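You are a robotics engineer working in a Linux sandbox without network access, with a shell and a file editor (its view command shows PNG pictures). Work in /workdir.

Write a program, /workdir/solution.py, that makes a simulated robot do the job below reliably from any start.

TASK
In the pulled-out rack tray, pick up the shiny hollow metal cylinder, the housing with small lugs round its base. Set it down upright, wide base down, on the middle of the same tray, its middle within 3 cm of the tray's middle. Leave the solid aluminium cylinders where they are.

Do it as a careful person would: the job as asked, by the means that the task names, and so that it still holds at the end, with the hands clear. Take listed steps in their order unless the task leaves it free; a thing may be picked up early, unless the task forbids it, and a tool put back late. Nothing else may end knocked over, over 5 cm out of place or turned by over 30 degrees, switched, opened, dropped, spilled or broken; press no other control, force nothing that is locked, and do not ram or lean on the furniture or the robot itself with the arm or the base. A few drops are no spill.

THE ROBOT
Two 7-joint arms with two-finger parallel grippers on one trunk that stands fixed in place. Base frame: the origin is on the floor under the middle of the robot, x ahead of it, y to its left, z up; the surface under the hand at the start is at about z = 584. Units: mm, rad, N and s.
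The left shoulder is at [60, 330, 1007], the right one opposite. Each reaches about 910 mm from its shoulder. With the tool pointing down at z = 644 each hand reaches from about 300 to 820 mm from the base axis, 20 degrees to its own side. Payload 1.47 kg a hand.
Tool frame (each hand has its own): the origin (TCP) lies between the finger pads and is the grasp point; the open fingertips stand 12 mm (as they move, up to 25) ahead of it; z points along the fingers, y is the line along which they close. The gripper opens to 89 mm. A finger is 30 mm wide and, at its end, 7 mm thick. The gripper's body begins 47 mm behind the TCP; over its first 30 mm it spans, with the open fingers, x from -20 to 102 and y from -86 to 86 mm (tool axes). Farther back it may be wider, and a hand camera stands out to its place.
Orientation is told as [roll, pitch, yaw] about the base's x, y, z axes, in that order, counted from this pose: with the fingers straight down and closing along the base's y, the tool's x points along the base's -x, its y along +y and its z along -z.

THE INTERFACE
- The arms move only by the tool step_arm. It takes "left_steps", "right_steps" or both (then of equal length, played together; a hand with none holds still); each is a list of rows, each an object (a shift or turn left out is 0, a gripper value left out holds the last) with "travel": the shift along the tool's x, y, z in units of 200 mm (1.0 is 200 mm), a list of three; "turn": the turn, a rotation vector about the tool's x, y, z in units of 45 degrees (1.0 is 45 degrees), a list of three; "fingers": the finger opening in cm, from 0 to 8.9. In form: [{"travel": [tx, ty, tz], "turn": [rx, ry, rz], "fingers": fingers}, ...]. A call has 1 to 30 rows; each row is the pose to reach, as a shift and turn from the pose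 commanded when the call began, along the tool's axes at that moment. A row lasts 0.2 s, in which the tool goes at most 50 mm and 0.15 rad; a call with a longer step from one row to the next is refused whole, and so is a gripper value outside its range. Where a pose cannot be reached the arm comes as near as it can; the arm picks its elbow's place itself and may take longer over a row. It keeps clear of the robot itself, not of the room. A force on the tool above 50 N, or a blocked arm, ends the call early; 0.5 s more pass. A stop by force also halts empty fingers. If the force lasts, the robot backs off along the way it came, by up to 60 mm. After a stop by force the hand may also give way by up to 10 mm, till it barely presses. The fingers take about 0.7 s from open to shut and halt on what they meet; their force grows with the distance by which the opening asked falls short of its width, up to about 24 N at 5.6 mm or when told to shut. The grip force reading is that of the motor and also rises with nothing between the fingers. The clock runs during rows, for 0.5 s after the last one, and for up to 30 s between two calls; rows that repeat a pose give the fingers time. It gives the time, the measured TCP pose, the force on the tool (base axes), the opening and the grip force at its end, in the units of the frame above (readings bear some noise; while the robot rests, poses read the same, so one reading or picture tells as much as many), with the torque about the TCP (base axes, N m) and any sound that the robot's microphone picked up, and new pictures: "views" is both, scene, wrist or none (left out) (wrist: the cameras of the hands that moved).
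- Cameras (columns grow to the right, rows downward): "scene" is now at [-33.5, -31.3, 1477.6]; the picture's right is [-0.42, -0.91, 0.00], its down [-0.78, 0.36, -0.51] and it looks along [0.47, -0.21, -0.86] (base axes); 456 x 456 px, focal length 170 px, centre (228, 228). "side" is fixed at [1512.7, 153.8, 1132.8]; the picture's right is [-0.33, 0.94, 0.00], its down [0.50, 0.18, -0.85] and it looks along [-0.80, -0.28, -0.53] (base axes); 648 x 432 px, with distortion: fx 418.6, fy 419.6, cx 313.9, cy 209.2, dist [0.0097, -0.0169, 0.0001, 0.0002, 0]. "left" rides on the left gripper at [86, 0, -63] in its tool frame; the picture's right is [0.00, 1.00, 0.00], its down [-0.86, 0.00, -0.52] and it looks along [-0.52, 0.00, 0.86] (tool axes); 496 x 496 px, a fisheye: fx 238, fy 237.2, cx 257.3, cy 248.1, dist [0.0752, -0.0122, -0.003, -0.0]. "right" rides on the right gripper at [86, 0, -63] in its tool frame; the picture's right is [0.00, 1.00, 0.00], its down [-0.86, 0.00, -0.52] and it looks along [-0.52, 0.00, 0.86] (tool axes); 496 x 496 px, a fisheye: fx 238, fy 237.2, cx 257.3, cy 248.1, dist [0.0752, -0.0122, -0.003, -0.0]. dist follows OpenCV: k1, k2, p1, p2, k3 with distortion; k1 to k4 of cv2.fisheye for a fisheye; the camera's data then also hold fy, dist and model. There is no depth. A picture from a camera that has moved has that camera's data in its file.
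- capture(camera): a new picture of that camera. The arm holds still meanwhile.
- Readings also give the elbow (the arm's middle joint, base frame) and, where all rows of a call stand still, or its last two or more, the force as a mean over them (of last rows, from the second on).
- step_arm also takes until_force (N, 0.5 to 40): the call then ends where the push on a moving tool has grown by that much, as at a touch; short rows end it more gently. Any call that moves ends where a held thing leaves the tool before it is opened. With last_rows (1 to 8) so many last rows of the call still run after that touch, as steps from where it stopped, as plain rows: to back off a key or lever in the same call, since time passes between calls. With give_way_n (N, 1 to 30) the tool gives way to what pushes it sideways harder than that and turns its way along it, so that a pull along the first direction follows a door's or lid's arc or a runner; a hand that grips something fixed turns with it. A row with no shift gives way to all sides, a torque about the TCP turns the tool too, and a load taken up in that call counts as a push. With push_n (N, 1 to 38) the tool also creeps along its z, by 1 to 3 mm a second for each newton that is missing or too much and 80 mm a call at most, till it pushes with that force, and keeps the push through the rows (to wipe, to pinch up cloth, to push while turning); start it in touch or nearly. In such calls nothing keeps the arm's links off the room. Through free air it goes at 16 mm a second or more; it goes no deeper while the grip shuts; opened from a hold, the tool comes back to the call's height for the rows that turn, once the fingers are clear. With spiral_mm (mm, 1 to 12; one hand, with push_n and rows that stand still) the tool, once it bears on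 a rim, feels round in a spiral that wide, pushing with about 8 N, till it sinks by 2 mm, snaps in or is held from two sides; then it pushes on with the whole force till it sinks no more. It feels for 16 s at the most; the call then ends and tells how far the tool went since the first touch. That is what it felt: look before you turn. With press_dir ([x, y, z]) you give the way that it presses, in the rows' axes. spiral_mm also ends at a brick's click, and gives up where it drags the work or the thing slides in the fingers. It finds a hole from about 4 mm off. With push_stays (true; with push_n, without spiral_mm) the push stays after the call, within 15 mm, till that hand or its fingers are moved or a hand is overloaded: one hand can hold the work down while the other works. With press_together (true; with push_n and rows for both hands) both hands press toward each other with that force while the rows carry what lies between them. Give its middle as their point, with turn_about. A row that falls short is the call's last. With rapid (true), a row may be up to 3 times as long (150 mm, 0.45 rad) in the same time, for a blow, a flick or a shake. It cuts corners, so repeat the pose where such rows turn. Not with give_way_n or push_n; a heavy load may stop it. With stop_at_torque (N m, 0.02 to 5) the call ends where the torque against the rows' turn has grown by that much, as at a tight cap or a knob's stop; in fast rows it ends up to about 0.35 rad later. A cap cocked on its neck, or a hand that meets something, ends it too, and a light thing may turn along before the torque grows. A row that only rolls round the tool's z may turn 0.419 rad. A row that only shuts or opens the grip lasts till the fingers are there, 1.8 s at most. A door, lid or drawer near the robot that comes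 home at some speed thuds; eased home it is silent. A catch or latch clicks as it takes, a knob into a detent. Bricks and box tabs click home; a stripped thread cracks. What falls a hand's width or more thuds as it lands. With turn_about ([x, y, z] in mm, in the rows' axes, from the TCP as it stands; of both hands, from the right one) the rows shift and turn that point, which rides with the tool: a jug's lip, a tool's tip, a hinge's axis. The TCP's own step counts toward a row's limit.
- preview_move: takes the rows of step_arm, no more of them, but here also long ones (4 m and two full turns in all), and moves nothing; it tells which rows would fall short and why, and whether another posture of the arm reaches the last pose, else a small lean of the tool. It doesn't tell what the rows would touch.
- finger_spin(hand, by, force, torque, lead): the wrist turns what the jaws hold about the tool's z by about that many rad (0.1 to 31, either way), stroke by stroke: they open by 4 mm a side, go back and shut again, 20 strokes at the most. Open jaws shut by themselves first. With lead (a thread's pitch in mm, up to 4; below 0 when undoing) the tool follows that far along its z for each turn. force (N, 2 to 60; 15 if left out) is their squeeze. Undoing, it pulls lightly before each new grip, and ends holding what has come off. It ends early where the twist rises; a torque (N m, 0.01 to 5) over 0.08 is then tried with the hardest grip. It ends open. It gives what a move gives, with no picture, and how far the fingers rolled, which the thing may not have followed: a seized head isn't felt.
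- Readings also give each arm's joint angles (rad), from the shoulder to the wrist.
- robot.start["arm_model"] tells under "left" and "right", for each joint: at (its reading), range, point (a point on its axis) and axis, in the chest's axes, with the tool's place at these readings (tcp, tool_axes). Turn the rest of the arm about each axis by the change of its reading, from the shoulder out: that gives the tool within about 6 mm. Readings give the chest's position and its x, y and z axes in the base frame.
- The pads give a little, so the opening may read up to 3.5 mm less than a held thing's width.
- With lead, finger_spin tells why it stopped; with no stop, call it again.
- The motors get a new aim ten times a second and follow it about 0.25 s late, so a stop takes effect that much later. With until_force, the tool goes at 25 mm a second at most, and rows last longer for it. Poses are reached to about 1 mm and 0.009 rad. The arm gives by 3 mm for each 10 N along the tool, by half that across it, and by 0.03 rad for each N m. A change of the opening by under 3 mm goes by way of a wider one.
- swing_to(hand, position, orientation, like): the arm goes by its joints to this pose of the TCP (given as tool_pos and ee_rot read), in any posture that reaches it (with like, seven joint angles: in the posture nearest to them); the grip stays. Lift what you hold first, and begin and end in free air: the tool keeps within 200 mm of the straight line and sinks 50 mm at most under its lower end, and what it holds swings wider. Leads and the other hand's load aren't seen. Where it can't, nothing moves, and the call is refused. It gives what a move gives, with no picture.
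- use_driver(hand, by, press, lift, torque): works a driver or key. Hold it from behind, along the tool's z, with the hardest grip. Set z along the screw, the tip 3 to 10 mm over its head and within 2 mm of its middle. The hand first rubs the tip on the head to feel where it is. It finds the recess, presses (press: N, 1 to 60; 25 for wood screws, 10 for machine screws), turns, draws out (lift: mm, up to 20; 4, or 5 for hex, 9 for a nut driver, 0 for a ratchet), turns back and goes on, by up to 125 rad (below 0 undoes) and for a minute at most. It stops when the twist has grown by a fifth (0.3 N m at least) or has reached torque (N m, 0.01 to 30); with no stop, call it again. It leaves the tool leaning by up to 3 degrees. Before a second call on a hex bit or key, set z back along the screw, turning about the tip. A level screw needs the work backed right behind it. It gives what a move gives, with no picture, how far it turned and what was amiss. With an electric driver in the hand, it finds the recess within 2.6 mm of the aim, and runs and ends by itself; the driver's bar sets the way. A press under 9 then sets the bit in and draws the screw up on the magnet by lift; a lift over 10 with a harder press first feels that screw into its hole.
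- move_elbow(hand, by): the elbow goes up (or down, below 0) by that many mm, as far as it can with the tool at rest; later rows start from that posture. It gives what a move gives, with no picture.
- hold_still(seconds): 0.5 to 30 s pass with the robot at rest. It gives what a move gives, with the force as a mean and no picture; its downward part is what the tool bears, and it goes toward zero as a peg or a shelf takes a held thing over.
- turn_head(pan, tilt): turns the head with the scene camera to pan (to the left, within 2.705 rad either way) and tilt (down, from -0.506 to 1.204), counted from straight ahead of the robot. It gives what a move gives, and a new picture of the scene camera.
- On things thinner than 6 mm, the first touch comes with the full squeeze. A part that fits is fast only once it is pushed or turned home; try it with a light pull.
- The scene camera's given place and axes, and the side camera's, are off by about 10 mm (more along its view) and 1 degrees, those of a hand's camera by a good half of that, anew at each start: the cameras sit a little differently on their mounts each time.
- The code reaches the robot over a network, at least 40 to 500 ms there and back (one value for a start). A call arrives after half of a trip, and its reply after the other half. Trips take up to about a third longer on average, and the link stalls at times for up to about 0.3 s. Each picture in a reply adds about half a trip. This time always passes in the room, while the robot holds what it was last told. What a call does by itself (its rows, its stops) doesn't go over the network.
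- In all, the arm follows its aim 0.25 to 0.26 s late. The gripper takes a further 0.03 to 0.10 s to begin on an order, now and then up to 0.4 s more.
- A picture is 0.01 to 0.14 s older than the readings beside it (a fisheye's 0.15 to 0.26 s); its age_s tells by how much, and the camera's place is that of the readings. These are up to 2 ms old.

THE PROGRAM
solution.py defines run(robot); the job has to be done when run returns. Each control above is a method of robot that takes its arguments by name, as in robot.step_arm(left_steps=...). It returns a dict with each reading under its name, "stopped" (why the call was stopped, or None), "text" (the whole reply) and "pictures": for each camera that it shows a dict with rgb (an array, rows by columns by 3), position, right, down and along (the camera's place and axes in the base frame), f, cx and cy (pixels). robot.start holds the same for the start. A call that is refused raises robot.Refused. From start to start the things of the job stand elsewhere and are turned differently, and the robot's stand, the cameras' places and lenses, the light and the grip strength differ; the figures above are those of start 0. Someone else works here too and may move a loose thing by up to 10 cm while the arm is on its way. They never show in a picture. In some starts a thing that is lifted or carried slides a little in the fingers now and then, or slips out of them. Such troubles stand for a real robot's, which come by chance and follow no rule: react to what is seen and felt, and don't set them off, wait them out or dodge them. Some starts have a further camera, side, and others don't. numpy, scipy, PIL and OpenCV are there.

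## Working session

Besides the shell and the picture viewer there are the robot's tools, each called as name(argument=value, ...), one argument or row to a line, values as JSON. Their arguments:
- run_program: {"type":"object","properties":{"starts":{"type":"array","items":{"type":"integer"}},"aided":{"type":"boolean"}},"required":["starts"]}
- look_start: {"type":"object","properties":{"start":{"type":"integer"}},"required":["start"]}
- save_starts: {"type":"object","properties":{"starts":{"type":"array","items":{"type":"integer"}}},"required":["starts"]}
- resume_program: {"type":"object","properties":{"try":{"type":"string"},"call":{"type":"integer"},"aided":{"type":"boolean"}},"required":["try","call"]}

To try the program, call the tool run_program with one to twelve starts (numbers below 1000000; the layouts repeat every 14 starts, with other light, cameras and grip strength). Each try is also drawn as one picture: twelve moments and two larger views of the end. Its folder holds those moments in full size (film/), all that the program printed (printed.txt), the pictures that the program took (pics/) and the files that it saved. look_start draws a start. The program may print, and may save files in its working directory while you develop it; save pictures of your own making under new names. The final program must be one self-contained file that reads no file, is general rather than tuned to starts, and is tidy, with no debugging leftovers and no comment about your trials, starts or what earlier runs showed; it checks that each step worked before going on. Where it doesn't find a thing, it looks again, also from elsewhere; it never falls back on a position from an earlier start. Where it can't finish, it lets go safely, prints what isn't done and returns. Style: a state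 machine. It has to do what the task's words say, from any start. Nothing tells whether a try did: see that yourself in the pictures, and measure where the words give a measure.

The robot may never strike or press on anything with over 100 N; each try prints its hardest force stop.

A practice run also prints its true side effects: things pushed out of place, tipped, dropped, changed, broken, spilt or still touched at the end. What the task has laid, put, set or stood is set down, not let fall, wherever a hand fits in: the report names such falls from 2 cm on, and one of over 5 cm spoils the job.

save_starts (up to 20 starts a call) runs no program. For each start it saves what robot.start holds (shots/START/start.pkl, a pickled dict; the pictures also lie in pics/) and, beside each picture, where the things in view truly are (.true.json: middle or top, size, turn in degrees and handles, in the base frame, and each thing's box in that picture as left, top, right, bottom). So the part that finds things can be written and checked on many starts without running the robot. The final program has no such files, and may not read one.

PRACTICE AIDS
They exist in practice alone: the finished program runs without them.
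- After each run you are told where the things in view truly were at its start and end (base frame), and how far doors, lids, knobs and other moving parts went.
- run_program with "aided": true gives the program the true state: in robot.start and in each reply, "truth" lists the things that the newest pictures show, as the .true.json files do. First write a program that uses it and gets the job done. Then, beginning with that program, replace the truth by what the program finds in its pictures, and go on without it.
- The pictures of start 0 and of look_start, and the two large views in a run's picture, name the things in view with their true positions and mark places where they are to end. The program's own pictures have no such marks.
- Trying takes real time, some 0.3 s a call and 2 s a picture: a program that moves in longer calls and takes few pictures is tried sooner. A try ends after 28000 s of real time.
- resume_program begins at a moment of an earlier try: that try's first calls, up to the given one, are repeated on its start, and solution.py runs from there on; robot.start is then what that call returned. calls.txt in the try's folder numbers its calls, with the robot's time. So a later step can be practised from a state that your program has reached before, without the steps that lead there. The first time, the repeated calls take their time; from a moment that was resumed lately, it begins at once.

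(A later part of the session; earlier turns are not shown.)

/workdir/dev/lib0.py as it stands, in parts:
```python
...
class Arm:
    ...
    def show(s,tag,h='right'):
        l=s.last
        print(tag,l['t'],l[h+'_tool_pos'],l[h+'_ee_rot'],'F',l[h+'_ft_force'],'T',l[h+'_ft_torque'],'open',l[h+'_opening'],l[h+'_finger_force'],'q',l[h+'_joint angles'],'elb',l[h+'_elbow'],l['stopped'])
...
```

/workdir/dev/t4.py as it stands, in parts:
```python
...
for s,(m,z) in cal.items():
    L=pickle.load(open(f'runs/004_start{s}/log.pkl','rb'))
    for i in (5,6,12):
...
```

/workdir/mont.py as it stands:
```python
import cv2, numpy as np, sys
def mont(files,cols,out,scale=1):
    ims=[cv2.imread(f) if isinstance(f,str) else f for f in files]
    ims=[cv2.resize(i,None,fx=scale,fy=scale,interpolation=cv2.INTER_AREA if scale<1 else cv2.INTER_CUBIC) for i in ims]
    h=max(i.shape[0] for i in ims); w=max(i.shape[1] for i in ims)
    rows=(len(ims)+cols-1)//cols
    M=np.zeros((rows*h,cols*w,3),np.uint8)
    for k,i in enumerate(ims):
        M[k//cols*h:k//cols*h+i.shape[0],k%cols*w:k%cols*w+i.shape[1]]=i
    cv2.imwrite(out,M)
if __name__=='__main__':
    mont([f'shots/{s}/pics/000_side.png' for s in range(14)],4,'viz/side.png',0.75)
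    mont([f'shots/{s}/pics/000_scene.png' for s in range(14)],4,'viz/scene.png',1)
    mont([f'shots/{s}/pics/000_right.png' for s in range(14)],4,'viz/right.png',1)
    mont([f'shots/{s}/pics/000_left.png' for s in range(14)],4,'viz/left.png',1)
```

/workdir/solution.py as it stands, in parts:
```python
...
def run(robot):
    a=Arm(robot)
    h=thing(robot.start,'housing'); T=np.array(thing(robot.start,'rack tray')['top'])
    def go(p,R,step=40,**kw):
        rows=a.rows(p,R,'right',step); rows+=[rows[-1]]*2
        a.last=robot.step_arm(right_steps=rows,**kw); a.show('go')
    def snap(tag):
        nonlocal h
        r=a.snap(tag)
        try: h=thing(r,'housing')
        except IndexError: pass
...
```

View /workdir/viz/a.png

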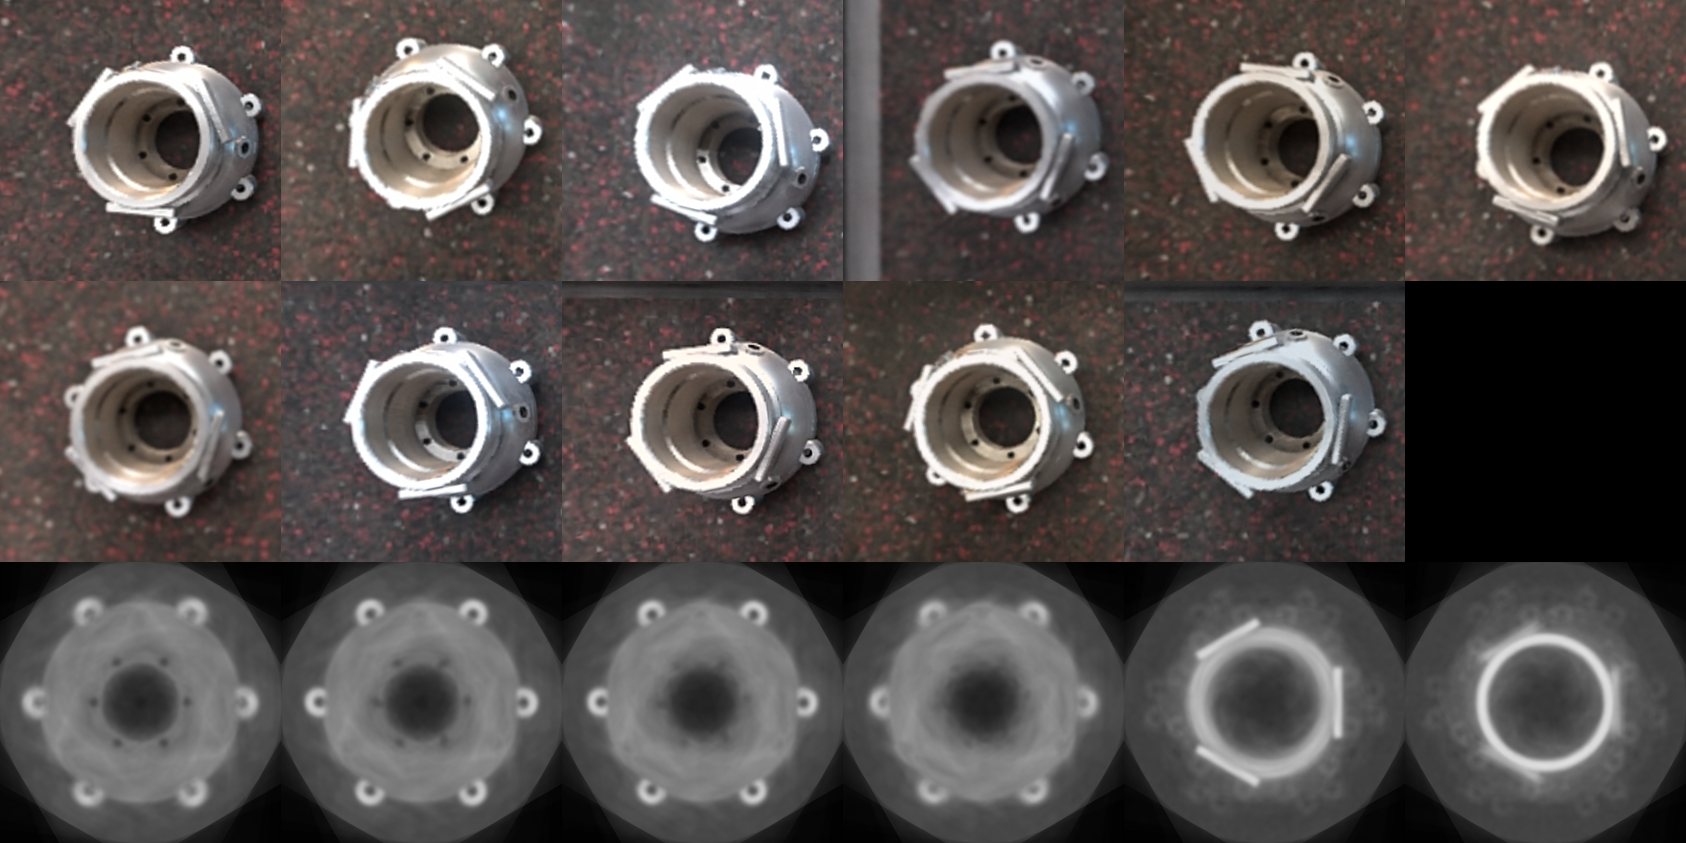

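```bash
cd /workdir; cat > main.py <<'E'
"""Pick up the lugged housing and stand it on the middle of the pulled-out rack tray.

The right hand does the work and its camera does the looking. The speckled mat of the
tray serves to calibrate that camera, and its four edges give the tray's middle. The
housing is known by its rim and lug eyes, gripped across its neck, carried low round the
other cylinders and set down by touch. Lengths are in mm, angles in degrees.
"""

import itertools
from dataclasses import dataclass

import cv2
import numpy as np
from scipy import ndimage
from scipy.optimize import least_squares
from scipy.spatial.transform import Rotation

# The housing; heights are above its foot.
RIM_HEIGHT, RIM_RADII = 56.0, (29.2, 34.6)
LUG_HEIGHT, LUG_RADII, LUG_CIRCLE, LUG_PITCH = 18.0, (3.0, 7.0), 51.5, 60.0
HOUSING_RADIUS = 59.0
NECK_WIDTHS = (66.0, 79.0)
LEAST_WEIGHT = 2.0
RIM_SCORE, LUG_SCORE = 0.3, 0.15

# The tray.
ROUGH_MAT_Z = 584.0
MAT_SIZE, MAT_SIZE_SLACK = (1000.0, 500.0), 40.0
AIMED_WITHIN, ASKED_WITHIN = 12.0, 30.0

# The robot; heights are those of the grip point above the mat.
SHOULDER = np.array([60.0, -330.0])
LEFT_PARKING = np.array([480.0, 260.0, 900.0])
WORKSPACE = ((100.0, -750.0), (1450.0, 150.0))
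TOOL_DOWN = np.diag([-1.0, 1.0, -1.0])
GRIP_POINT = np.array([0.0, 0.0, 11.0])
OPEN = 89.0
GRIP_HEIGHT, CARRY_HEIGHT, AIM_HEIGHT, HOVER_HEIGHT, LOOK_HEIGHT = 48.0, 86.0, 85.0, 150.0, 280.0
TURN_REACHES, TURN_YAWS = (400.0, 560.0), (25.0, 175.0)

# Survey poses: x, offset from the tray's centre line, yaw, lean.
SURVEY_ROUNDS = (
    ((430, 0, 10, 0), (700, 0, 5, -20), (620, 0, 90, 20), (620, 0, 175, 15)),
    ((540, 40, 175, 0), (720, 40, 100, 0), (760, 40, 15, -30), (400, 40, 30, 20)),
    ((480, 0, 50, 20), (660, 70, 15, -25), (740, 0, 130, 10), (560, 0, 150, 0)),
)
MOST_PICKS = 10


class Setback(Exception):
    """A step did not work, and the job has to be taken up again from a safe pose."""


# ---------------------------------------------------------------- pictures

def heading(degrees):
    angle = np.radians(degrees)
    return np.stack([np.cos(angle), np.sin(angle)], -1)


def smooth(image, sigma):
    return cv2.GaussianBlur(image, (0, 0), sigma)


def log_colours(image):
    return np.log(np.maximum(image, 0) + 8)


def peak(score):
    """The highest value of a score map, and its column and row to a fraction of a cell."""
    row, col = np.unravel_index(np.argmax(score), score.shape)
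    spot = np.array([col, row], float)
    if 0 < row < score.shape[0] - 1 and 0 < col < score.shape[1] - 1:
        lines = score[row, col - 1:col + 2], score[row - 1:row + 2, col]
        for axis, (before, top, after) in enumerate(lines):
            spot[axis] += 0.5 * (before - after) / min(before - 2 * top + after, -1e-9)
    return float(score[row, col]), spot


class Grid:
    """A level raster in the base frame, with columns along x and rows along y."""

    def __init__(self, low, high, cell):
        self.low, self.cell = np.array(low, float), cell
        xs, ys = (np.arange(a, b + cell / 2, cell) for a, b in zip(low, high))
        self.xy = np.stack(np.meshgrid(xs, ys), -1)
        self.shape = self.xy.shape[:2]

    def to_xy(self, col_row):
        return self.low + self.cell * np.asarray(col_row, float)

    def sample(self, values, xy):
        cols, rows = np.moveaxis((np.atleast_2d(xy) - self.low) / self.cell, -1, 0)
        return ndimage.map_coordinates(values, [rows, cols], order=1)


class View:
    """A picture of the hand's fisheye camera.

    All views share one mount array: the shift and turn of the camera from its given pose.
    """

    def __init__(self, picture, mount):
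        self.lens, self.mount = picture, mount
        self.rgb = np.asarray(picture["rgb"], np.float32)
        self.given_place = np.array(picture["position"], float)
        self.given_axes = np.array([picture[k] for k in ("right", "down", "along")], float).T

    def pose(self, mount=None):
        mount = self.mount if mount is None else mount
        return (self.given_place + self.given_axes @ mount[:3],
                self.given_axes @ Rotation.from_rotvec(mount[3:]).as_matrix())

    def rays(self, xy, z):
        """Points of a level plane in the camera's frame."""
        place, axes = self.pose()
        return (xy - place[:2]) @ axes[:2] + (z - place[2]) * axes[2]

    def on_plane(self, rays, z, mount):
        place, axes = self.pose(mount)
        ways = rays @ axes.T
        return place[:2] + ways[:, :2] * (z - place[2]) / ways[:, 2:]

    def rectify(self, grid, z):
        """The picture laid on a level plane, where that plane is seen, and mm per pixel there."""
        lens, rays = self.lens, self.rays(grid.xy, z)
        side = np.hypot(rays[..., 0], rays[..., 1]) + 1e-9
        angle = np.arctan2(side, rays[..., 2])
        scale = angle * np.polyval([*lens["dist"][3::-1], 1.0], angle ** 2) / side
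        right, down = scale * rays[..., 0], scale * rays[..., 1]
        cols = (lens["cx"] + lens["f"] * right).astype(np.float32)
        rows = (lens["cy"] + lens["fy"] * down).astype(np.float32)
        height, width = self.rgb.shape[:2]
        in_frame = (angle < 1.02) & (cols > 2) & (cols < width - 3) & (rows > 2) & (rows < height - 3)
        fingers = (down > 0.06) & (abs(right) > 0.26) & (abs(right) < 0.56 + 0.8 * down)
        palm = down > 0.56
        above = max(self.pose()[0][2] - z, 1.0)
        pixel = np.linalg.norm(rays, axis=-1) ** 1.5 / np.sqrt(above) / lens["f"]
        return cv2.remap(self.rgb, cols, rows, cv2.INTER_CUBIC), in_frame & ~fingers & ~palm, pixel


def match_speckles(views, grid, z, search):
    """For each two views, the rays along which they see the same patches of the mat."""
    half = 12
    wide = half + search
    patterns = []
    for view in views:
        image, seen, pixel = view.rectify(grid, z)
        colours = log_colours(image)
        fine = smooth(colours, 0.8) - smooth(colours, 3)
        plain = seen & (pixel < 3) & (smooth(np.abs(fine).mean(2), 2) < 0.14)
        patterns.append((view, fine, ndimage.minimum_filter(plain, 2 * half + 1, mode="constant")))
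    cells = list(itertools.product(*(range(wide, n - wide, 2 * half) for n in grid.shape)))
    matches = []
    for (first, fine1, usable1), (second, fine2, usable2) in itertools.combinations(patterns, 2):
        here, there = [], []
        for row, col in (cell for cell in cells if usable1[cell] and usable2[cell]):
            patch = fine1[row - half:row + half + 1, col - half:col + half + 1]
            area = fine2[row - wide:row + wide + 1, col - wide:col + wide + 1]
            score = cv2.matchTemplate(area, patch, cv2.TM_CCOEFF_NORMED)
            best, spot = peak(score)
            if best > 0.5 and (score > 0.7 * best).sum() < 25 and abs(spot - search).max() < search:
                here.append((col, row))
                there.append(spot - search + (col, row))
        if here:
            matches.append((first, first.rays(grid.to_xy(here), z),
                            second, second.rays(grid.to_xy(there), z)))
    return matches


def calibrate(views, mount):
    """Set the mount so that all views agree on the mat. Gives the mat's height, or None."""
    grid = Grid(*WORKSPACE, 2.0)
    expected = np.array([0, 0, 0, 0, 0, 0, ROUGH_MAT_Z])
    spread = np.array([6, 6, 6, 0.01, 0.01, 0.01, 3])
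    mount[:], z = 0, ROUGH_MAT_Z
    for search in (22, 5):
        matches = match_speckles(views, grid, z, search)
        count = sum(len(match[1]) for match in matches)
        if count < 40 or len(matches) < 4:
            return None

        def gaps(x):
            return np.concatenate([a.on_plane(rays_a, x[6], x[:6]) - b.on_plane(rays_b, x[6], x[:6])
                                   for a, rays_a, b, rays_b in matches])

        fit = least_squares(lambda x: np.r_[gaps(x).ravel(), (x - expected) / spread],
                            np.r_[mount, z], loss="soft_l1", f_scale=0.5, x_scale=spread)
        mount[:], z = fit.x[:6], fit.x[6]
    return z if np.median(np.linalg.norm(gaps(fit.x), axis=1)) < 2 else None


def bare_mat(views, grid, z):
    """The cells where some view shows the tray's dark, red-speckled mat."""
    bare = np.zeros(grid.shape, bool)
    for view in views:
        image, seen, pixel = view.rectify(grid, z)
        seen &= pixel < 5.5
        near = seen & (pixel < 3)
        if near.sum() < 500:
            continue
        colours = log_colours(image)
        red = colours[..., 0] - colours[..., 1]
        speckle = smooth(np.abs(smooth(red, 0.7) - smooth(red, 2.5)), 2) * np.maximum(pixel, 1.8)
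        strong = np.percentile(speckle[near], 70)
        light = cv2.medianBlur(np.ascontiguousarray(colours[..., 1]), 5)
        light -= np.median(light[near & (speckle >= strong)])
        likely = seen & (speckle > 0.4 * strong) & (light > -0.7) & (light < 0.35)
        bare |= ndimage.binary_opening(likely, iterations=3)
    labels, count = ndimage.label(ndimage.binary_closing(bare, iterations=3))
    return labels == 1 + np.argmax(np.bincount(labels.ravel())[1:]) if count else bare


def mat_outline(bare, grid):
    """The middle and the size (long side first) of the rectangle that the mat fills."""
    points = grid.xy[bare]
    turn = cv2.minAreaRect(points.astype(np.float32))[2]
    middle, size = np.zeros(2), []
    for axis in heading(np.array([turn, turn + 90])):
        along = points @ axis
        stations = np.arange(along.min() - 20, along.max() + 20)
        filled = ndimage.gaussian_filter1d(np.histogram(along, stations)[0].astype(float), 3)
        ends = []
        for profile, places in ((filled, stations), (filled[::-1], stations[::-1])):
            ends.append(places[np.argmax(profile >= 0.5 * profile[:60].max())])
        middle += np.mean(ends) * axis
        size.append(ends[1] - ends[0])
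    return middle, np.sort(size)[::-1]


def ring_score(view, grid, z, radii):
    """How much each cell looks like the middle of a light, level ring at that height (1 at most)."""
    image, seen, _ = view.rectify(grid, z)
    grey = smooth(np.sqrt(np.maximum(image.mean(2), 0)), 0.6)
    slope_y, slope_x = np.gradient(grey, grid.cell)
    weight = seen / (np.hypot(slope_x, slope_y) + 0.2)
    reach = int(radii[1] / grid.cell) + 3
    y, x = np.mgrid[-reach:reach + 1, -reach:reach + 1] * grid.cell
    radius = np.hypot(x, y) + 1e-9
    inner, outer = (np.exp(-((radius - edge) / grid.cell) ** 2) for edge in radii)
    edges = 0.5 * (inner / inner.sum() - outer / outer.sum()) / radius
    return sum(cv2.filter2D((slope * weight).astype(np.float32), -1, edges * way,
                            borderType=cv2.BORDER_CONSTANT)
               for slope, way in ((slope_x, x), (slope_y, y)))


@dataclass
class Housing:
    middle: np.ndarray
    lug_turn: float


def find_housing(view, mat_z):
    """The housing, if the view shows it upright on the mat: a rim right above a circle of lugs."""
    grid = Grid(*WORKSPACE, 2.0)
    rough = grid.to_xy(peak(ring_score(view, grid, mat_z + RIM_HEIGHT, RIM_RADII))[1])
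    grid = Grid(rough - 80, rough + 80, 0.8)
    rim_score, spot = peak(ring_score(view, grid, mat_z + RIM_HEIGHT, RIM_RADII))
    middle = grid.to_xy(spot)

    eyes = ring_score(view, grid, mat_z + LUG_HEIGHT, LUG_RADII)
    turns = np.arange(0, LUG_PITCH, 0.5)
    lugs = LUG_CIRCLE * heading(turns[:, None] + np.arange(0, 360, LUG_PITCH))
    feet = Grid(middle - 3, middle + 3, 0.75).xy.reshape(-1, 1, 1, 2)
    lug_scores = grid.sample(eyes, feet + lugs).mean(2).max(0)
    if rim_score < RIM_SCORE or lug_scores.max() < LUG_SCORE:
        return None
    return Housing(middle, turns[np.argmax(lug_scores)])
E
cat > dev/t5.py <<'E'
import pickle,sys,time
sys.path.insert(0,'.')
src=open('main.py').read().replace("    if rim_score < RIM_SCORE or","    DBG[:]=[rim_score,lug_scores.max(),middle,turns[np.argmax(lug_scores)]]\n    if rim_score < RIM_SCORE or")
DBG=[]; exec(src)
from mont import mont
np.set_printoptions(precision=1,suppress=True,linewidth=220)
ims=[]
for s in (1,2,3,4,6,7,8,9,10,11,12):
    L=pickle.load(open(f'runs/004_start{s}/log.pkl','rb'))
    m=np.zeros(6); V=[View(l['pic'],m) for l in L]
    t=time.time(); z=calibrate(V[:5],m)
    g=Grid(*WORKSPACE,2.5); b=bare_mat(V[:5],g,z); mid,size=mat_outline(b,g)
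    T=[t for t in L[0]['truth'] if 'rack tray' in t['name']][0]['top']
    print(s,round(z,1),mid-T[:2],size,round(time.time()-t,1))
    ims.append(cv2.cvtColor((b[::-1]*200+30).astype(np.uint8),cv2.COLOR_GRAY2BGR))
    o=[]
    for i in (0,1,2,3,4,5,6,7,9,12):
        hs=[t for t in L[i]['truth'] if 'housing' in t['name']]
        if hs: h=hs[0]
        find_housing(V[i],z)
        o.append(f"{i}:{DBG[0]:.2f}/{DBG[1]:.2f} {np.linalg.norm(DBG[2]-h['centre'][:2]):.1f} {(DBG[3]-h['yaw']+30)%60-30:.0f}")
    print('   ',' | '.join(o))
mont(ims,3,'viz/a.png')
E
python3 dev/t5.py
```

```text
1 581.5 [25.5  5. ] [1048.  516.] 1.2
    0:0.74/0.47 0.6 0 | 1:0.77/0.50 1.3 0 | 2:0.18/0.09 379.7 -8 | 3:0.21/0.08 335.1 -8 | 4:0.18/0.08 179.6 -6 | 5:0.75/0.47 1.2 0 | 6:0.59/0.36 24.3 -3 | 7:0.53/0.25 0.6 0 | 9:0.22/0.09 22.6 30 | 12:0.70/0.48 1.1 -0
2 585.3 [2.2 6.4] [1003.  517.] 1.2
    0:0.17/0.13 402.1 4 | 1:0.45/0.57 1.8 0 | 2:0.21/0.07 448.0 -9 | 3:0.78/0.51 0.4 0 | 4:0.83/0.47 0.9 0 | 5:0.66/0.50 0.4 0 | 6:0.66/0.39 0.8 -0 | 7:0.57/0.24 0.9 -1 | 9:0.23/0.09 45.8 10 | 12:0.69/0.50 0.6 0
3 584.1 [-2.5  6. ] [995. 521.] 1.1
    0:0.72/0.52 0.8 0 | 1:0.64/0.63 0.9 0 | 2:0.18/0.07 539.3 7 | 3:0.73/0.38 0.5 1 | 4:0.36/0.24 0.6 -0 | 5:0.70/0.47 0.9 0 | 6:0.71/0.48 0.8 0 | 7:0.55/0.25 1.1 0 | 9:0.51/0.46 0.8 0 | 12:0.16/0.08 320.5 16
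4 584.8 [17.2 13.9] [1036.  537.] 1.1
    0:0.77/0.45 0.1 0 | 1:0.62/0.63 1.4 0 | 2:0.20/0.05 547.2 -10 | 3:0.77/0.36 0.7 0 | 4:0.68/0.27 0.7 1 | 5:0.71/0.47 1.1 0 | 6:0.37/0.40 0.7 0 | 7:0.44/0.24 1.1 2 | 9:0.28/0.10 20.9 2 | 12:0.74/0.48 1.0 0
6 581.2 [17.5  5. ] [1041.  517.] 1.1
    0:0.72/0.42 2.4 -0 | 1:0.63/0.67 1.5 -0 | 2:0.19/0.09 491.2 -13 | 3:0.82/0.48 2.9 -0 | 4:0.79/0.41 2.8 0 | 5:0.79/0.51 2.0 0 | 6:0.72/0.47 1.7 -0 | 7:0.60/0.27 1.5 -2 | 9:0.32/0.17 11.2 10 | 12:0.80/0.51 1.9 0
7 583.1 [17.5 12.2] [1036.  531.] 1.0
    0:0.75/0.48 1.2 -0 | 1:0.43/0.69 0.6 -0 | 2:0.20/0.07 567.8 6 | 3:0.80/0.45 0.8 -0 | 4:0.72/0.35 1.5 -1 | 5:0.72/0.48 0.2 -0 | 6:0.76/0.23 0.5 2 | 7:0.51/0.24 1.1 -1 | 9:0.21/0.13 47.7 24 | 12:0.73/0.27 0.6 0
8 586.8 [22.9  5.6] [1049.  519.] 1.0
    0:0.71/0.32 2.8 0 | 1:0.49/0.60 1.9 -0 | 2:0.22/0.05 442.2 16 | 3:0.73/0.41 1.3 -0 | 4:0.71/0.31 1.4 -1 | 5:0.58/0.62 4.4 -0 | 6:0.64/0.29 3.8 -0 | 7:0.35/0.22 4.1 0 | 9:0.34/0.09 12.5 6 | 12:0.58/0.60 2.3 0
9 584.0 [-2.2  7.1] [999. 515.] 1.1
    0:0.13/0.11 449.0 -12 | 1:0.29/0.35 3.6 -0 | 2:0.19/0.09 275.7 10 | 3:0.82/0.32 1.1 0 | 4:0.79/0.49 1.4 0 | 5:0.76/0.48 1.4 0 | 6:0.67/0.44 1.5 0 | 7:0.33/0.28 1.6 -1 | 9:0.26/0.11 33.8 -27 | 12:0.77/0.47 1.7 -0
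10 585.8 [17.8  5.6] [1037.  517.] 1.3
    0:0.84/0.44 2.1 0 | 1:0.76/0.50 2.5 1 | 2:0.21/0.13 320.9 8 | 3:0.22/0.15 714.3 2 | 4:0.40/0.34 1.4 1 | 5:0.75/0.49 1.5 0 | 6:0.56/0.33 0.3 0 | 7:0.50/0.21 0.7 -1 | 9:0.24/0.06 25.0 30 | 12:0.79/0.54 0.5 -0
11 584.4 [-48.2  38.3] [1161.  586.] 1.2
    0:0.76/0.40 1.6 -1 | 1:0.69/0.57 0.4 0 | 2:0.21/0.09 489.0 -30 | 3:0.57/0.28 0.8 0 | 4:0.15/0.09 440.4 -10 | 5:0.67/0.60 0.6 0 | 6:0.67/0.29 1.2 0 | 7:0.33/0.23 1.4 -2 | 9:0.38/0.16 11.1 -24 | 12:0.64/0.59 0.9 -0
12 583.9 [30.7  7. ] [1059.  517.] 1.2
    0:0.28/0.34 1.0 0 | 1:0.77/0.49 1.0 0 | 2:0.20/0.10 383.8 20 | 3:0.22/0.24 880.3 -21 | 4:0.16/0.12 259.5 25 | 5:0.72/0.45 0.5 0 | 6:0.66/0.27 0.7 -0 | 7:0.42/0.22 1.3 1 | 9:0.27/0.09 17.0 28 | 12:0.71/0.47 0.3 0
```

View /workdir/viz/a.png

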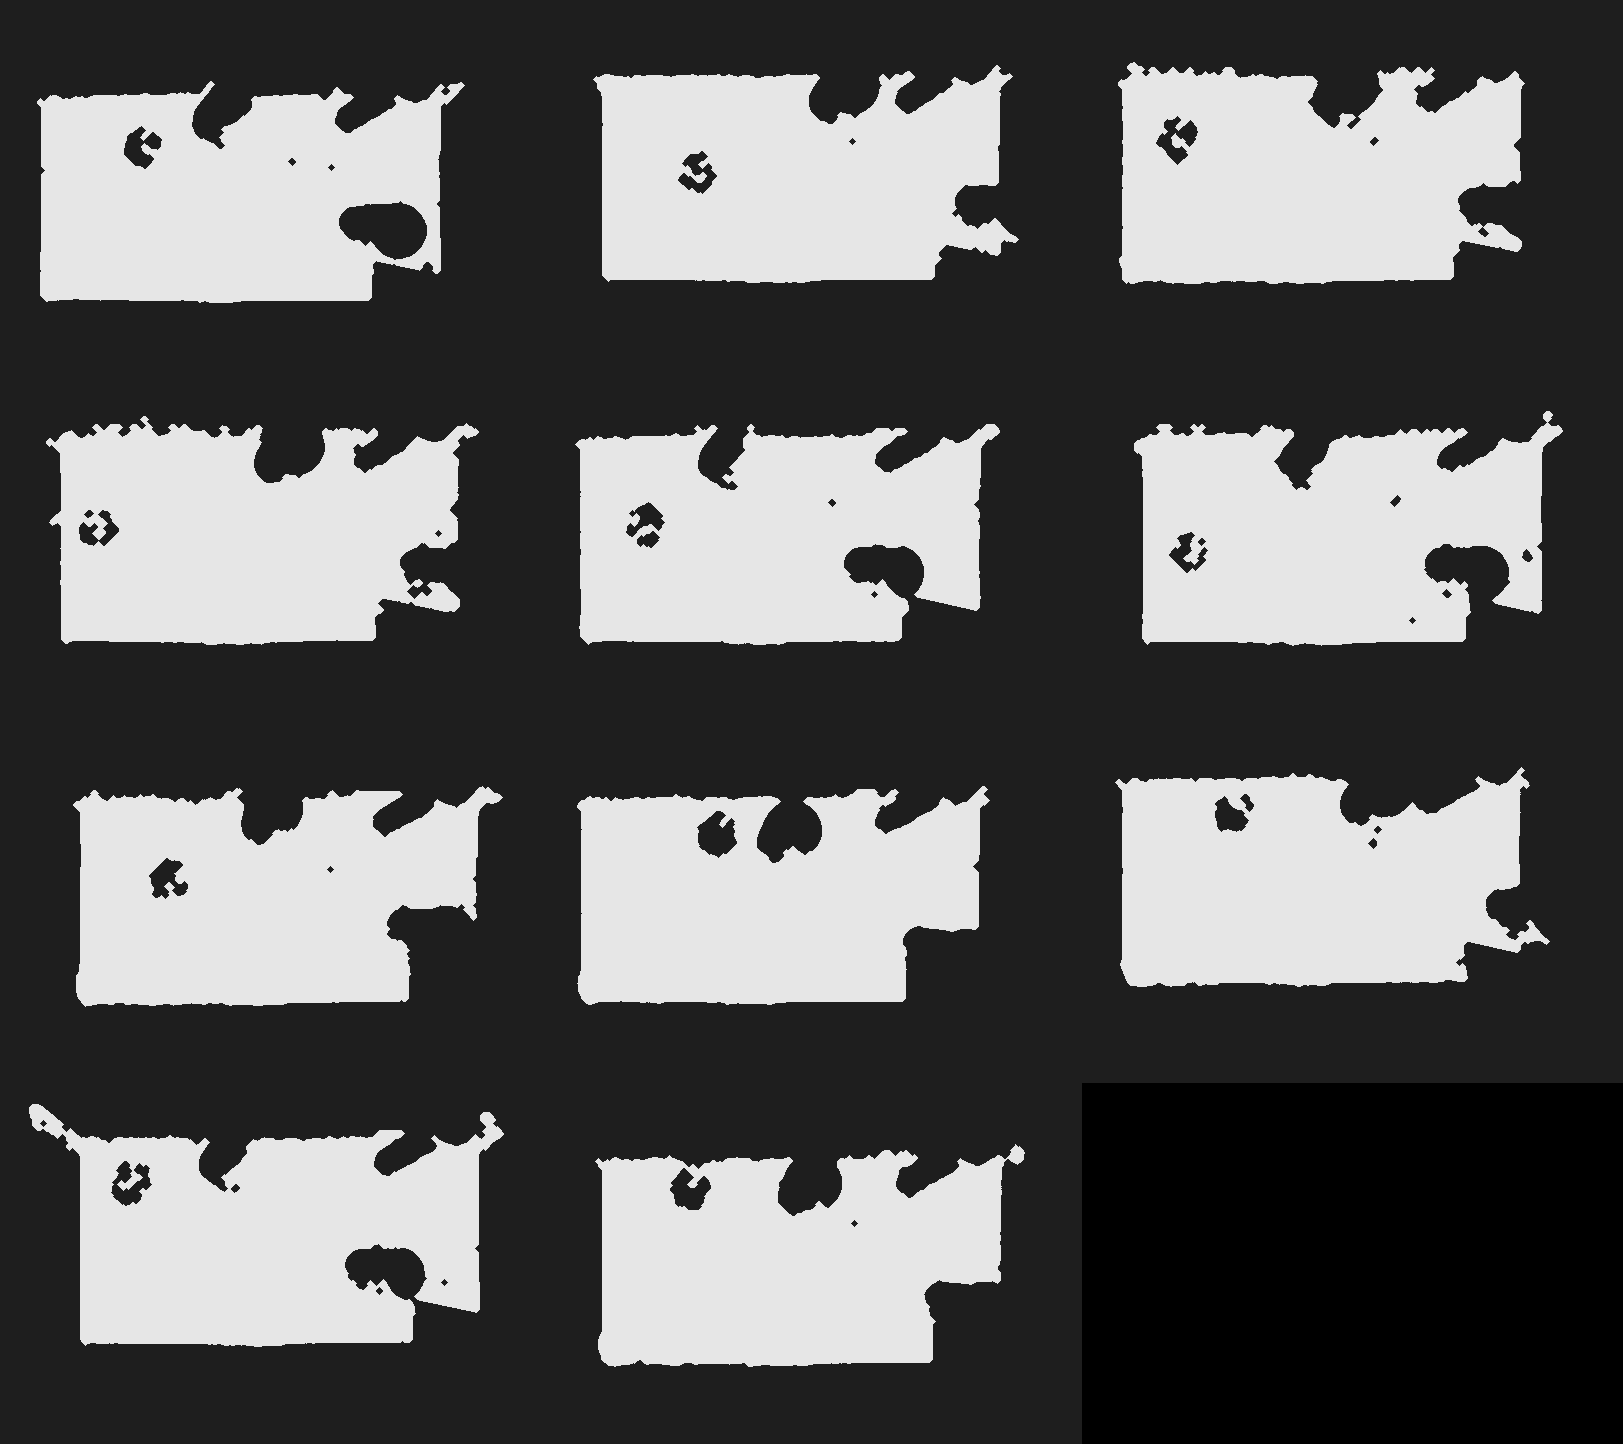

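```bash
cd /workdir; cat > dev/t6.py <<'E'
import pickle,sys,time
sys.path.insert(0,'.')
from main import *
np.set_printoptions(precision=1,suppress=True,linewidth=220)
for s in (8,3,6):
    L=pickle.load(open(f'runs/004_start{s}/log.pkl','rb'))
    idx=[0,1,2,3,4,5,6,12]
    m=np.zeros(6); V=[View(L[i]['pic'],m) for i in idx]
    z=calibrate(V,m); print('start',s,z,m[:3],np.degrees(m[3:]))
    M=match_speckles(V,Grid(*WORKSPACE,2.0),z,5)
    n=len(V)
    def gaps(x):
        x=x.reshape(n,6)
        return np.concatenate([a.on_plane(ra,584,m+x[V.index(a)])-b.on_plane(rb,584,m+x[V.index(b)]) for a,ra,b,rb in M])
    sp=np.tile([2,2,2,.005,.005,.005],n)
    f=least_squares(lambda x:np.r_[gaps(x).ravel(),.3*x/sp],np.zeros(6*n),x_scale=sp,loss='soft_l1',f_scale=.5)
    print(np.median(np.linalg.norm(gaps(f.x),axis=1)))
    for k,x in enumerate(f.x.reshape(n,6)):
        l=L[idx[k]]; A=V[k].given_axes
        print(idx[k],'dpos',A@x[:3],'drot mrad',A@x[3:]*1000,'cam-tool',l['pic']['position']-l['pose'][0]-l['pose'][1]@[86,0,-62.5],l['pic']['age_s'])
E
python3 dev/t6.py; grep '^go' runs/004_start8/printed.txt | sed -E 's/ F .* q / q /' | sed -n 2,7p
```

```text
start 8 584.0626370735514 [ 1.2  4.7 -0.1] [ 0.2 -0.1 -0. ]
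0.12642060507188965
0 dpos [ 0.9 -0.  -0.3] drot mrad [0.5 0.3 0.7] cam-tool [-0.7 -1.  -0.5] 0.18
1 dpos [0.6 0.4 0. ] drot mrad [2.2 1.2 0.8] cam-tool [-0.9 -1.6 -0.7] 0.187
2 dpos [-0.1 -1.1 -0.1] drot mrad [ 4.8 -0.1  1.5] cam-tool [-1.4 -0.8 -0.3] 0.186
3 dpos [-0.   0.4 -0.3] drot mrad [ 1.2 -0.7  0.3] cam-tool [-0.9 -1.1 -0.4] 0.176
4 dpos [-0.3 -0.7  0.2] drot mrad [ 0.1 -0.5 -1.7] cam-tool [-0.5 -0.5 -1. ] 0.176
5 dpos [-0.2  0.4  0.2] drot mrad [ 3.1 -1.8  0.2] cam-tool [-0.7 -0.7 -0.6] 0.173
6 dpos [-0.1  0.4 -0.9] drot mrad [ 2.8 -0.1  0. ] cam-tool [-0.8 -1.   0.3] 0.193
12 dpos [-0.8  0.2  0.1] drot mrad [ 4.5 -2.1 -0.6] cam-tool [-0.7 -1.  -0.7] 0.169
start 3 585.479036173582 [-4.3 -1.6 -0.8] [-0.5  0.3 -1.1]
0.12524753843952136
0 dpos [-0.6 -0.1 -0.2] drot mrad [ 1.3 -2.   0.3] cam-tool [ 0.6  0.3 -0.3] 0.236
1 dpos [-0.1  0.6  0. ] drot mrad [1.  0.2 0.1] cam-tool [ 0.8  0.  -0.3] 0.248
2 dpos [ 0.2 -0.3 -0.6] drot mrad [ 2.4 -1.5 -0.1] cam-tool [ 0.5  0.1 -0.4] 0.244
3 dpos [ 0.2 -0.7 -0.6] drot mrad [ 2.1 -1.8 -0. ] cam-tool [ 0.8 -0.  -0.2] 0.219
4 dpos [ 0.4 -0.3 -0.9] drot mrad [ 3.  -1.3  0.2] cam-tool [1.4 0.3 0. ] 0.245
5 dpos [-0.4 -0.1 -0.5] drot mrad [ 2.8 -2.2 -1.2] cam-tool [ 1.5 -0.3 -0.1] 0.221
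6 dpos [ 0.1  0.2 -1. ] drot mrad [ 2.9 -0.7 -0.1] cam-tool [ 1.1 -0.1 -0. ] 0.242
12 dpos [ 0.3  0.8 -0.8] drot mrad [ 2.  -2.8  0.6] cam-tool [ 1.2  0.1 -0.4] 0.217
start 6 583.051580003742 [ 7.  -5.1 -2.2] [-0.2  0.5  1. ]
0.10598493017022984
0 dpos [1.5 0.7 0.2] drot mrad [-2.2 -0.7  0.4] cam-tool [-1.3 -0.3 -0.2] 0.241
1 dpos [0.9 0.2 0.2] drot mrad [-1.8 -0.3  0.4] cam-tool [-1.2 -0.4 -0.2] 0.21
2 dpos [-0.3 -0.3 -0. ] drot mrad [-0.4 -1.9  0.9] cam-tool [-1.4 -0.1 -0.3] 0.223
3 dpos [-0.4  0.4 -0. ] drot mrad [-2.  -2.1 -0.1] cam-tool [-0.8 -0.4 -0.4] 0.238
4 dpos [-0.6 -0.4  0.3] drot mrad [ 0.4 -2.3  0.1] cam-tool [-0.8 -0.4 -0.2] 0.22
5 dpos [-0.1 -0.3  0.3] drot mrad [-0.4 -4.4  0. ] cam-tool [-1.2 -0.5 -0.3] 0.233
6 dpos [ 0.1 -0.2  0.4] drot mrad [-0.3 -2.8  0. ] cam-tool [-0.8  0.   0.1] 0.236
12 dpos [-1.1 -0.2  0.4] drot mrad [ 0.  -2.9 -0.1] cam-tool [-0.8 -0.2 -0.4] 0.225
go 3.6 [522.6, -298.1, 872.5] [0.0, 0.0, 0.0] q [-1.726, -0.731, 1.63, 2.149, 0.836, 1.115, 2.613] elb [143.5, -141.8, 1224.8] None
go 6.2 [769.4, -296.8, 876.2] [0.002, -0.347, -0.002] q [-2.382, -1.033, 2.026, 1.391, 1.098, 0.972, 2.663] elb [283.0, -181.2, 1136.9] None
go 9.7 [698.3, -299.0, 833.4] [-0.003, 0.005, 1.574] q [-2.48, -0.951, 2.203, 1.377, 0.777, 1.196, 1.218] elb [289.7, -204.8, 1151.1] None
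go 13.3 [651.3, -298.1, 784.3] [-0.002, 0.0, 3.124] q [-2.534, -0.766, 2.464, 1.676, 0.585, 0.911, -0.286] elb [271.7, -226.6, 1191.8] None
go 15.2 [521.9, -251.8, 743.5] [-0.003, 0.316, -2.899] q [-2.503, -0.407, 2.815, 2.393, 1.136, 0.105, -1.005] elb [200.5, -244.1, 1253.7] None
go 17.2 [522.6, -248.9, 675.1] [0.002, 0.309, -2.896] q [-2.419, -0.672, 2.756, 2.22, 1.698, 0.175, -1.466] elb [239.1, -198.1, 1207.7] None
```

```bash
cd /workdir; python3 - <<'E'
s=open('main.py').read()
a=s.index('def calibrate(views, mount):'); b=s.index('def ring_score(')
new='''def calibrate(views, mount):
    """Set the mount so that all views agree on the mat. Gives the mat's height, or None.

    Each view is also allowed a little play of its own, for the errors of the arm's readings.
    """
    grid = Grid(*WORKSPACE, 2.0)
    spread = np.r_[MAT_Z_SPREAD, MOUNT_SPREAD, np.tile(READING_SPREAD, len(views))]
    expected = np.r_[ROUGH_MAT_Z, np.zeros(len(spread) - 1)]

    def gaps(guess, matches):
        mounts = dict(zip(views, guess[1:7] + guess[7:].reshape(-1, 6)))
        return np.concatenate([first.on_plane(rays1, guess[0], mounts[first])
                               - second.on_plane(rays2, guess[0], mounts[second])
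                               for first, rays1, second, rays2 in matches])

    def misfit(guess, matches):
        return np.r_[gaps(guess, matches).ravel() / 0.3, (guess - expected) / spread]

    best = expected
    mount[:] = 0
    for search in (22, 5):
        found = match_speckles(views, grid, best[0], search)
        if len(found) < 4 or sum(len(match[1]) for match in found) < 40:
            return None
        best = least_squares(misfit, best, args=(found,), loss="soft_l1", x_scale=spread,
                             max_nfev=30).x
        mount[:] = best[1:7]
    return best[0] if np.median(np.linalg.norm(gaps(best, found), axis=1)) < 1 else None


def map_mat(views, grid, z):
    """Two masks: where the views show the dark, red-speckled mat, and where they show anything."""
    votes, weights = np.zeros(grid.shape), np.zeros(grid.shape)
    for view in views:
        image, seen, pixel = view.rectify(grid, z)
        near = seen & (pixel < 3)
        if near.sum() < 500:
            continue
        colours = log_colours(image)
        red = colours[..., 0] - colours[..., 1]
        speckle = smooth(np.abs(smooth(red, 0.7) - smooth(red, 2.5)), 2) * np.maximum(pixel, 1.8)
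        strong = np.percentile(speckle[near], 70)
        light = cv2.medianBlur(np.ascontiguousarray(colours[..., 1]), 5)
        light -= np.median(light[near & (speckle >= strong)])
        weight = (seen & (pixel < 6)) / pixel ** 2
        votes += weight * ((speckle > 0.4 * strong) & (light > -0.8) & (light < 0.35))
        weights += weight
    bare = ndimage.median_filter(votes > 0.5 * weights, 7)
    labels, count = ndimage.label(ndimage.binary_opening(bare, iterations=3))
    if count:
        bare = labels == 1 + np.argmax(np.bincount(labels.ravel())[1:])
    return bare, weights > 0


def mat_outline(bare, seen, grid):
    """The middle and the size (long side first) of the mat, or None unless four edges show."""
    filled = ndimage.binary_fill_holes(bare)
    border = ndimage.binary_dilation(filled) & ~ndimage.binary_erosion(filled)
    border &= ndimage.binary_erosion(seen, iterations=4)
    if not border.any():
        return None
    centre = grid.xy[filled].mean(0)
    points = grid.xy[border] - centre

    def edge(direction):
        """The length and the distance of the longest straight border in that direction."""
        counts, distances = np.histogram(points @ heading(direction), np.arange(100, 800))
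        lengths = ndimage.gaussian_filter1d(counts * grid.cell / 2, 3) * 7.5
        return lengths.max(), distances[np.argmax(lengths)] + 0.5

    sides = np.arange(0, 360, 90)
    turn = max(np.arange(-45, 45, 0.5), key=lambda t: sum(edge(t + side)[0] for side in sides))
    lengths, distances = np.array([edge(turn + side) for side in sides]).T
    if lengths.min() < 40:
        return None
    return centre + distances @ heading(turn + sides) / 2, np.sort(distances[:2] + distances[2:])[::-1]


'''
s=s[:a]+new+s[b:]
s=s.replace("ROUGH_MAT_Z = 584.0\n","ROUGH_MAT_Z, MAT_Z_SPREAD = 584.0, 2.0\n")
s=s.replace("OPEN = 89.0\n","OPEN = 89.0\nMOUNT_SPREAD = (6.0, 6.0, 6.0, 0.01, 0.01, 0.01)\nREADING_SPREAD = (0.5, 0.5, 0.5, 0.002, 0.002, 0.001)\n")
open('main.py','w').write(s)
t=open('dev/t5.py').read().replace("b=bare_mat(V[:5],g,z); mid,size=mat_outline(b,g)","b,sn=map_mat(V[:5],g,z); mid,size=mat_outline(b,sn,g)").replace("b[::-1]*200+30","b[::-1]*150+80*sn[::-1]").replace("(0,1,2,3,4,5,6,7,9,12)","(5,6,7,12)")
open('dev/t5.py','w').write(t)
E
python3 dev/t5.py
```

```text
1 583.7 [-0.4  3.4] [998. 511.] 1.3
    5:0.74/0.47 0.9 0 | 6:0.59/0.35 24.4 -3 | 7:0.53/0.25 0.5 -1 | 12:0.69/0.48 0.9 -0
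2 583.8 [-1.3  3.2] [995. 511.] 1.3
    5:0.67/0.50 0.2 0 | 6:0.67/0.39 0.5 -0 | 7:0.58/0.24 0.7 -1 | 12:0.70/0.50 0.8 0
3 584.7 [-2.4  2. ] [993. 509.] 1.3
    5:0.70/0.48 0.3 0 | 6:0.71/0.48 0.2 0 | 7:0.55/0.25 0.5 0 | 12:0.16/0.09 320.0 16
4 584.1 [-2.4  3.5] [992. 510.] 1.2
    5:0.71/0.47 1.1 0 | 6:0.37/0.41 0.3 0 | 7:0.44/0.23 0.7 2 | 12:0.74/0.48 1.0 0
6 584.3 [-3.7  3.5] [995. 511.] 1.2
    5:0.79/0.51 2.6 0 | 6:0.72/0.48 2.1 -0 | 7:0.61/0.27 1.9 -2 | 12:0.80/0.51 2.5 0
7 583.8 [-0.9  1.7] [996. 511.] 1.1
    5:0.73/0.48 0.3 0 | 6:0.74/0.23 0.4 2 | 7:0.51/0.25 0.9 -1 | 12:0.72/0.28 0.5 0
8 584.3 [-3.7  1.9] [993. 512.] 1.2
    5:0.60/0.62 3.5 -0 | 6:0.67/0.29 3.0 -0 | 7:0.38/0.23 3.1 -1 | 12:0.61/0.61 1.8 -0
9 584.3 [-3.1  3.5] [997. 512.] 1.4
    5:0.77/0.48 1.5 0 | 6:0.67/0.45 1.6 0 | 7:0.33/0.28 1.8 -1 | 12:0.78/0.47 1.8 -0
10 584.4 [-3.2  2.7] [996. 510.] 1.4
    5:0.76/0.50 1.7 0 | 6:0.57/0.33 1.1 0 | 7:0.51/0.22 1.4 -2 | 12:0.79/0.53 1.2 -0
11 584.4 [-1.6  3.6] [998. 512.] 1.2
    5:0.69/0.60 0.9 0 | 6:0.68/0.28 1.5 0 | 7:0.34/0.23 1.8 -2 | 12:0.66/0.59 1.1 -0
12 584.3 [-0.   1.7] [998. 510.] 1.3
    5:0.72/0.45 0.5 0 | 6:0.66/0.28 0.5 -0 | 7:0.42/0.21 0.9 1 | 12:0.71/0.47 0.1 0
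```

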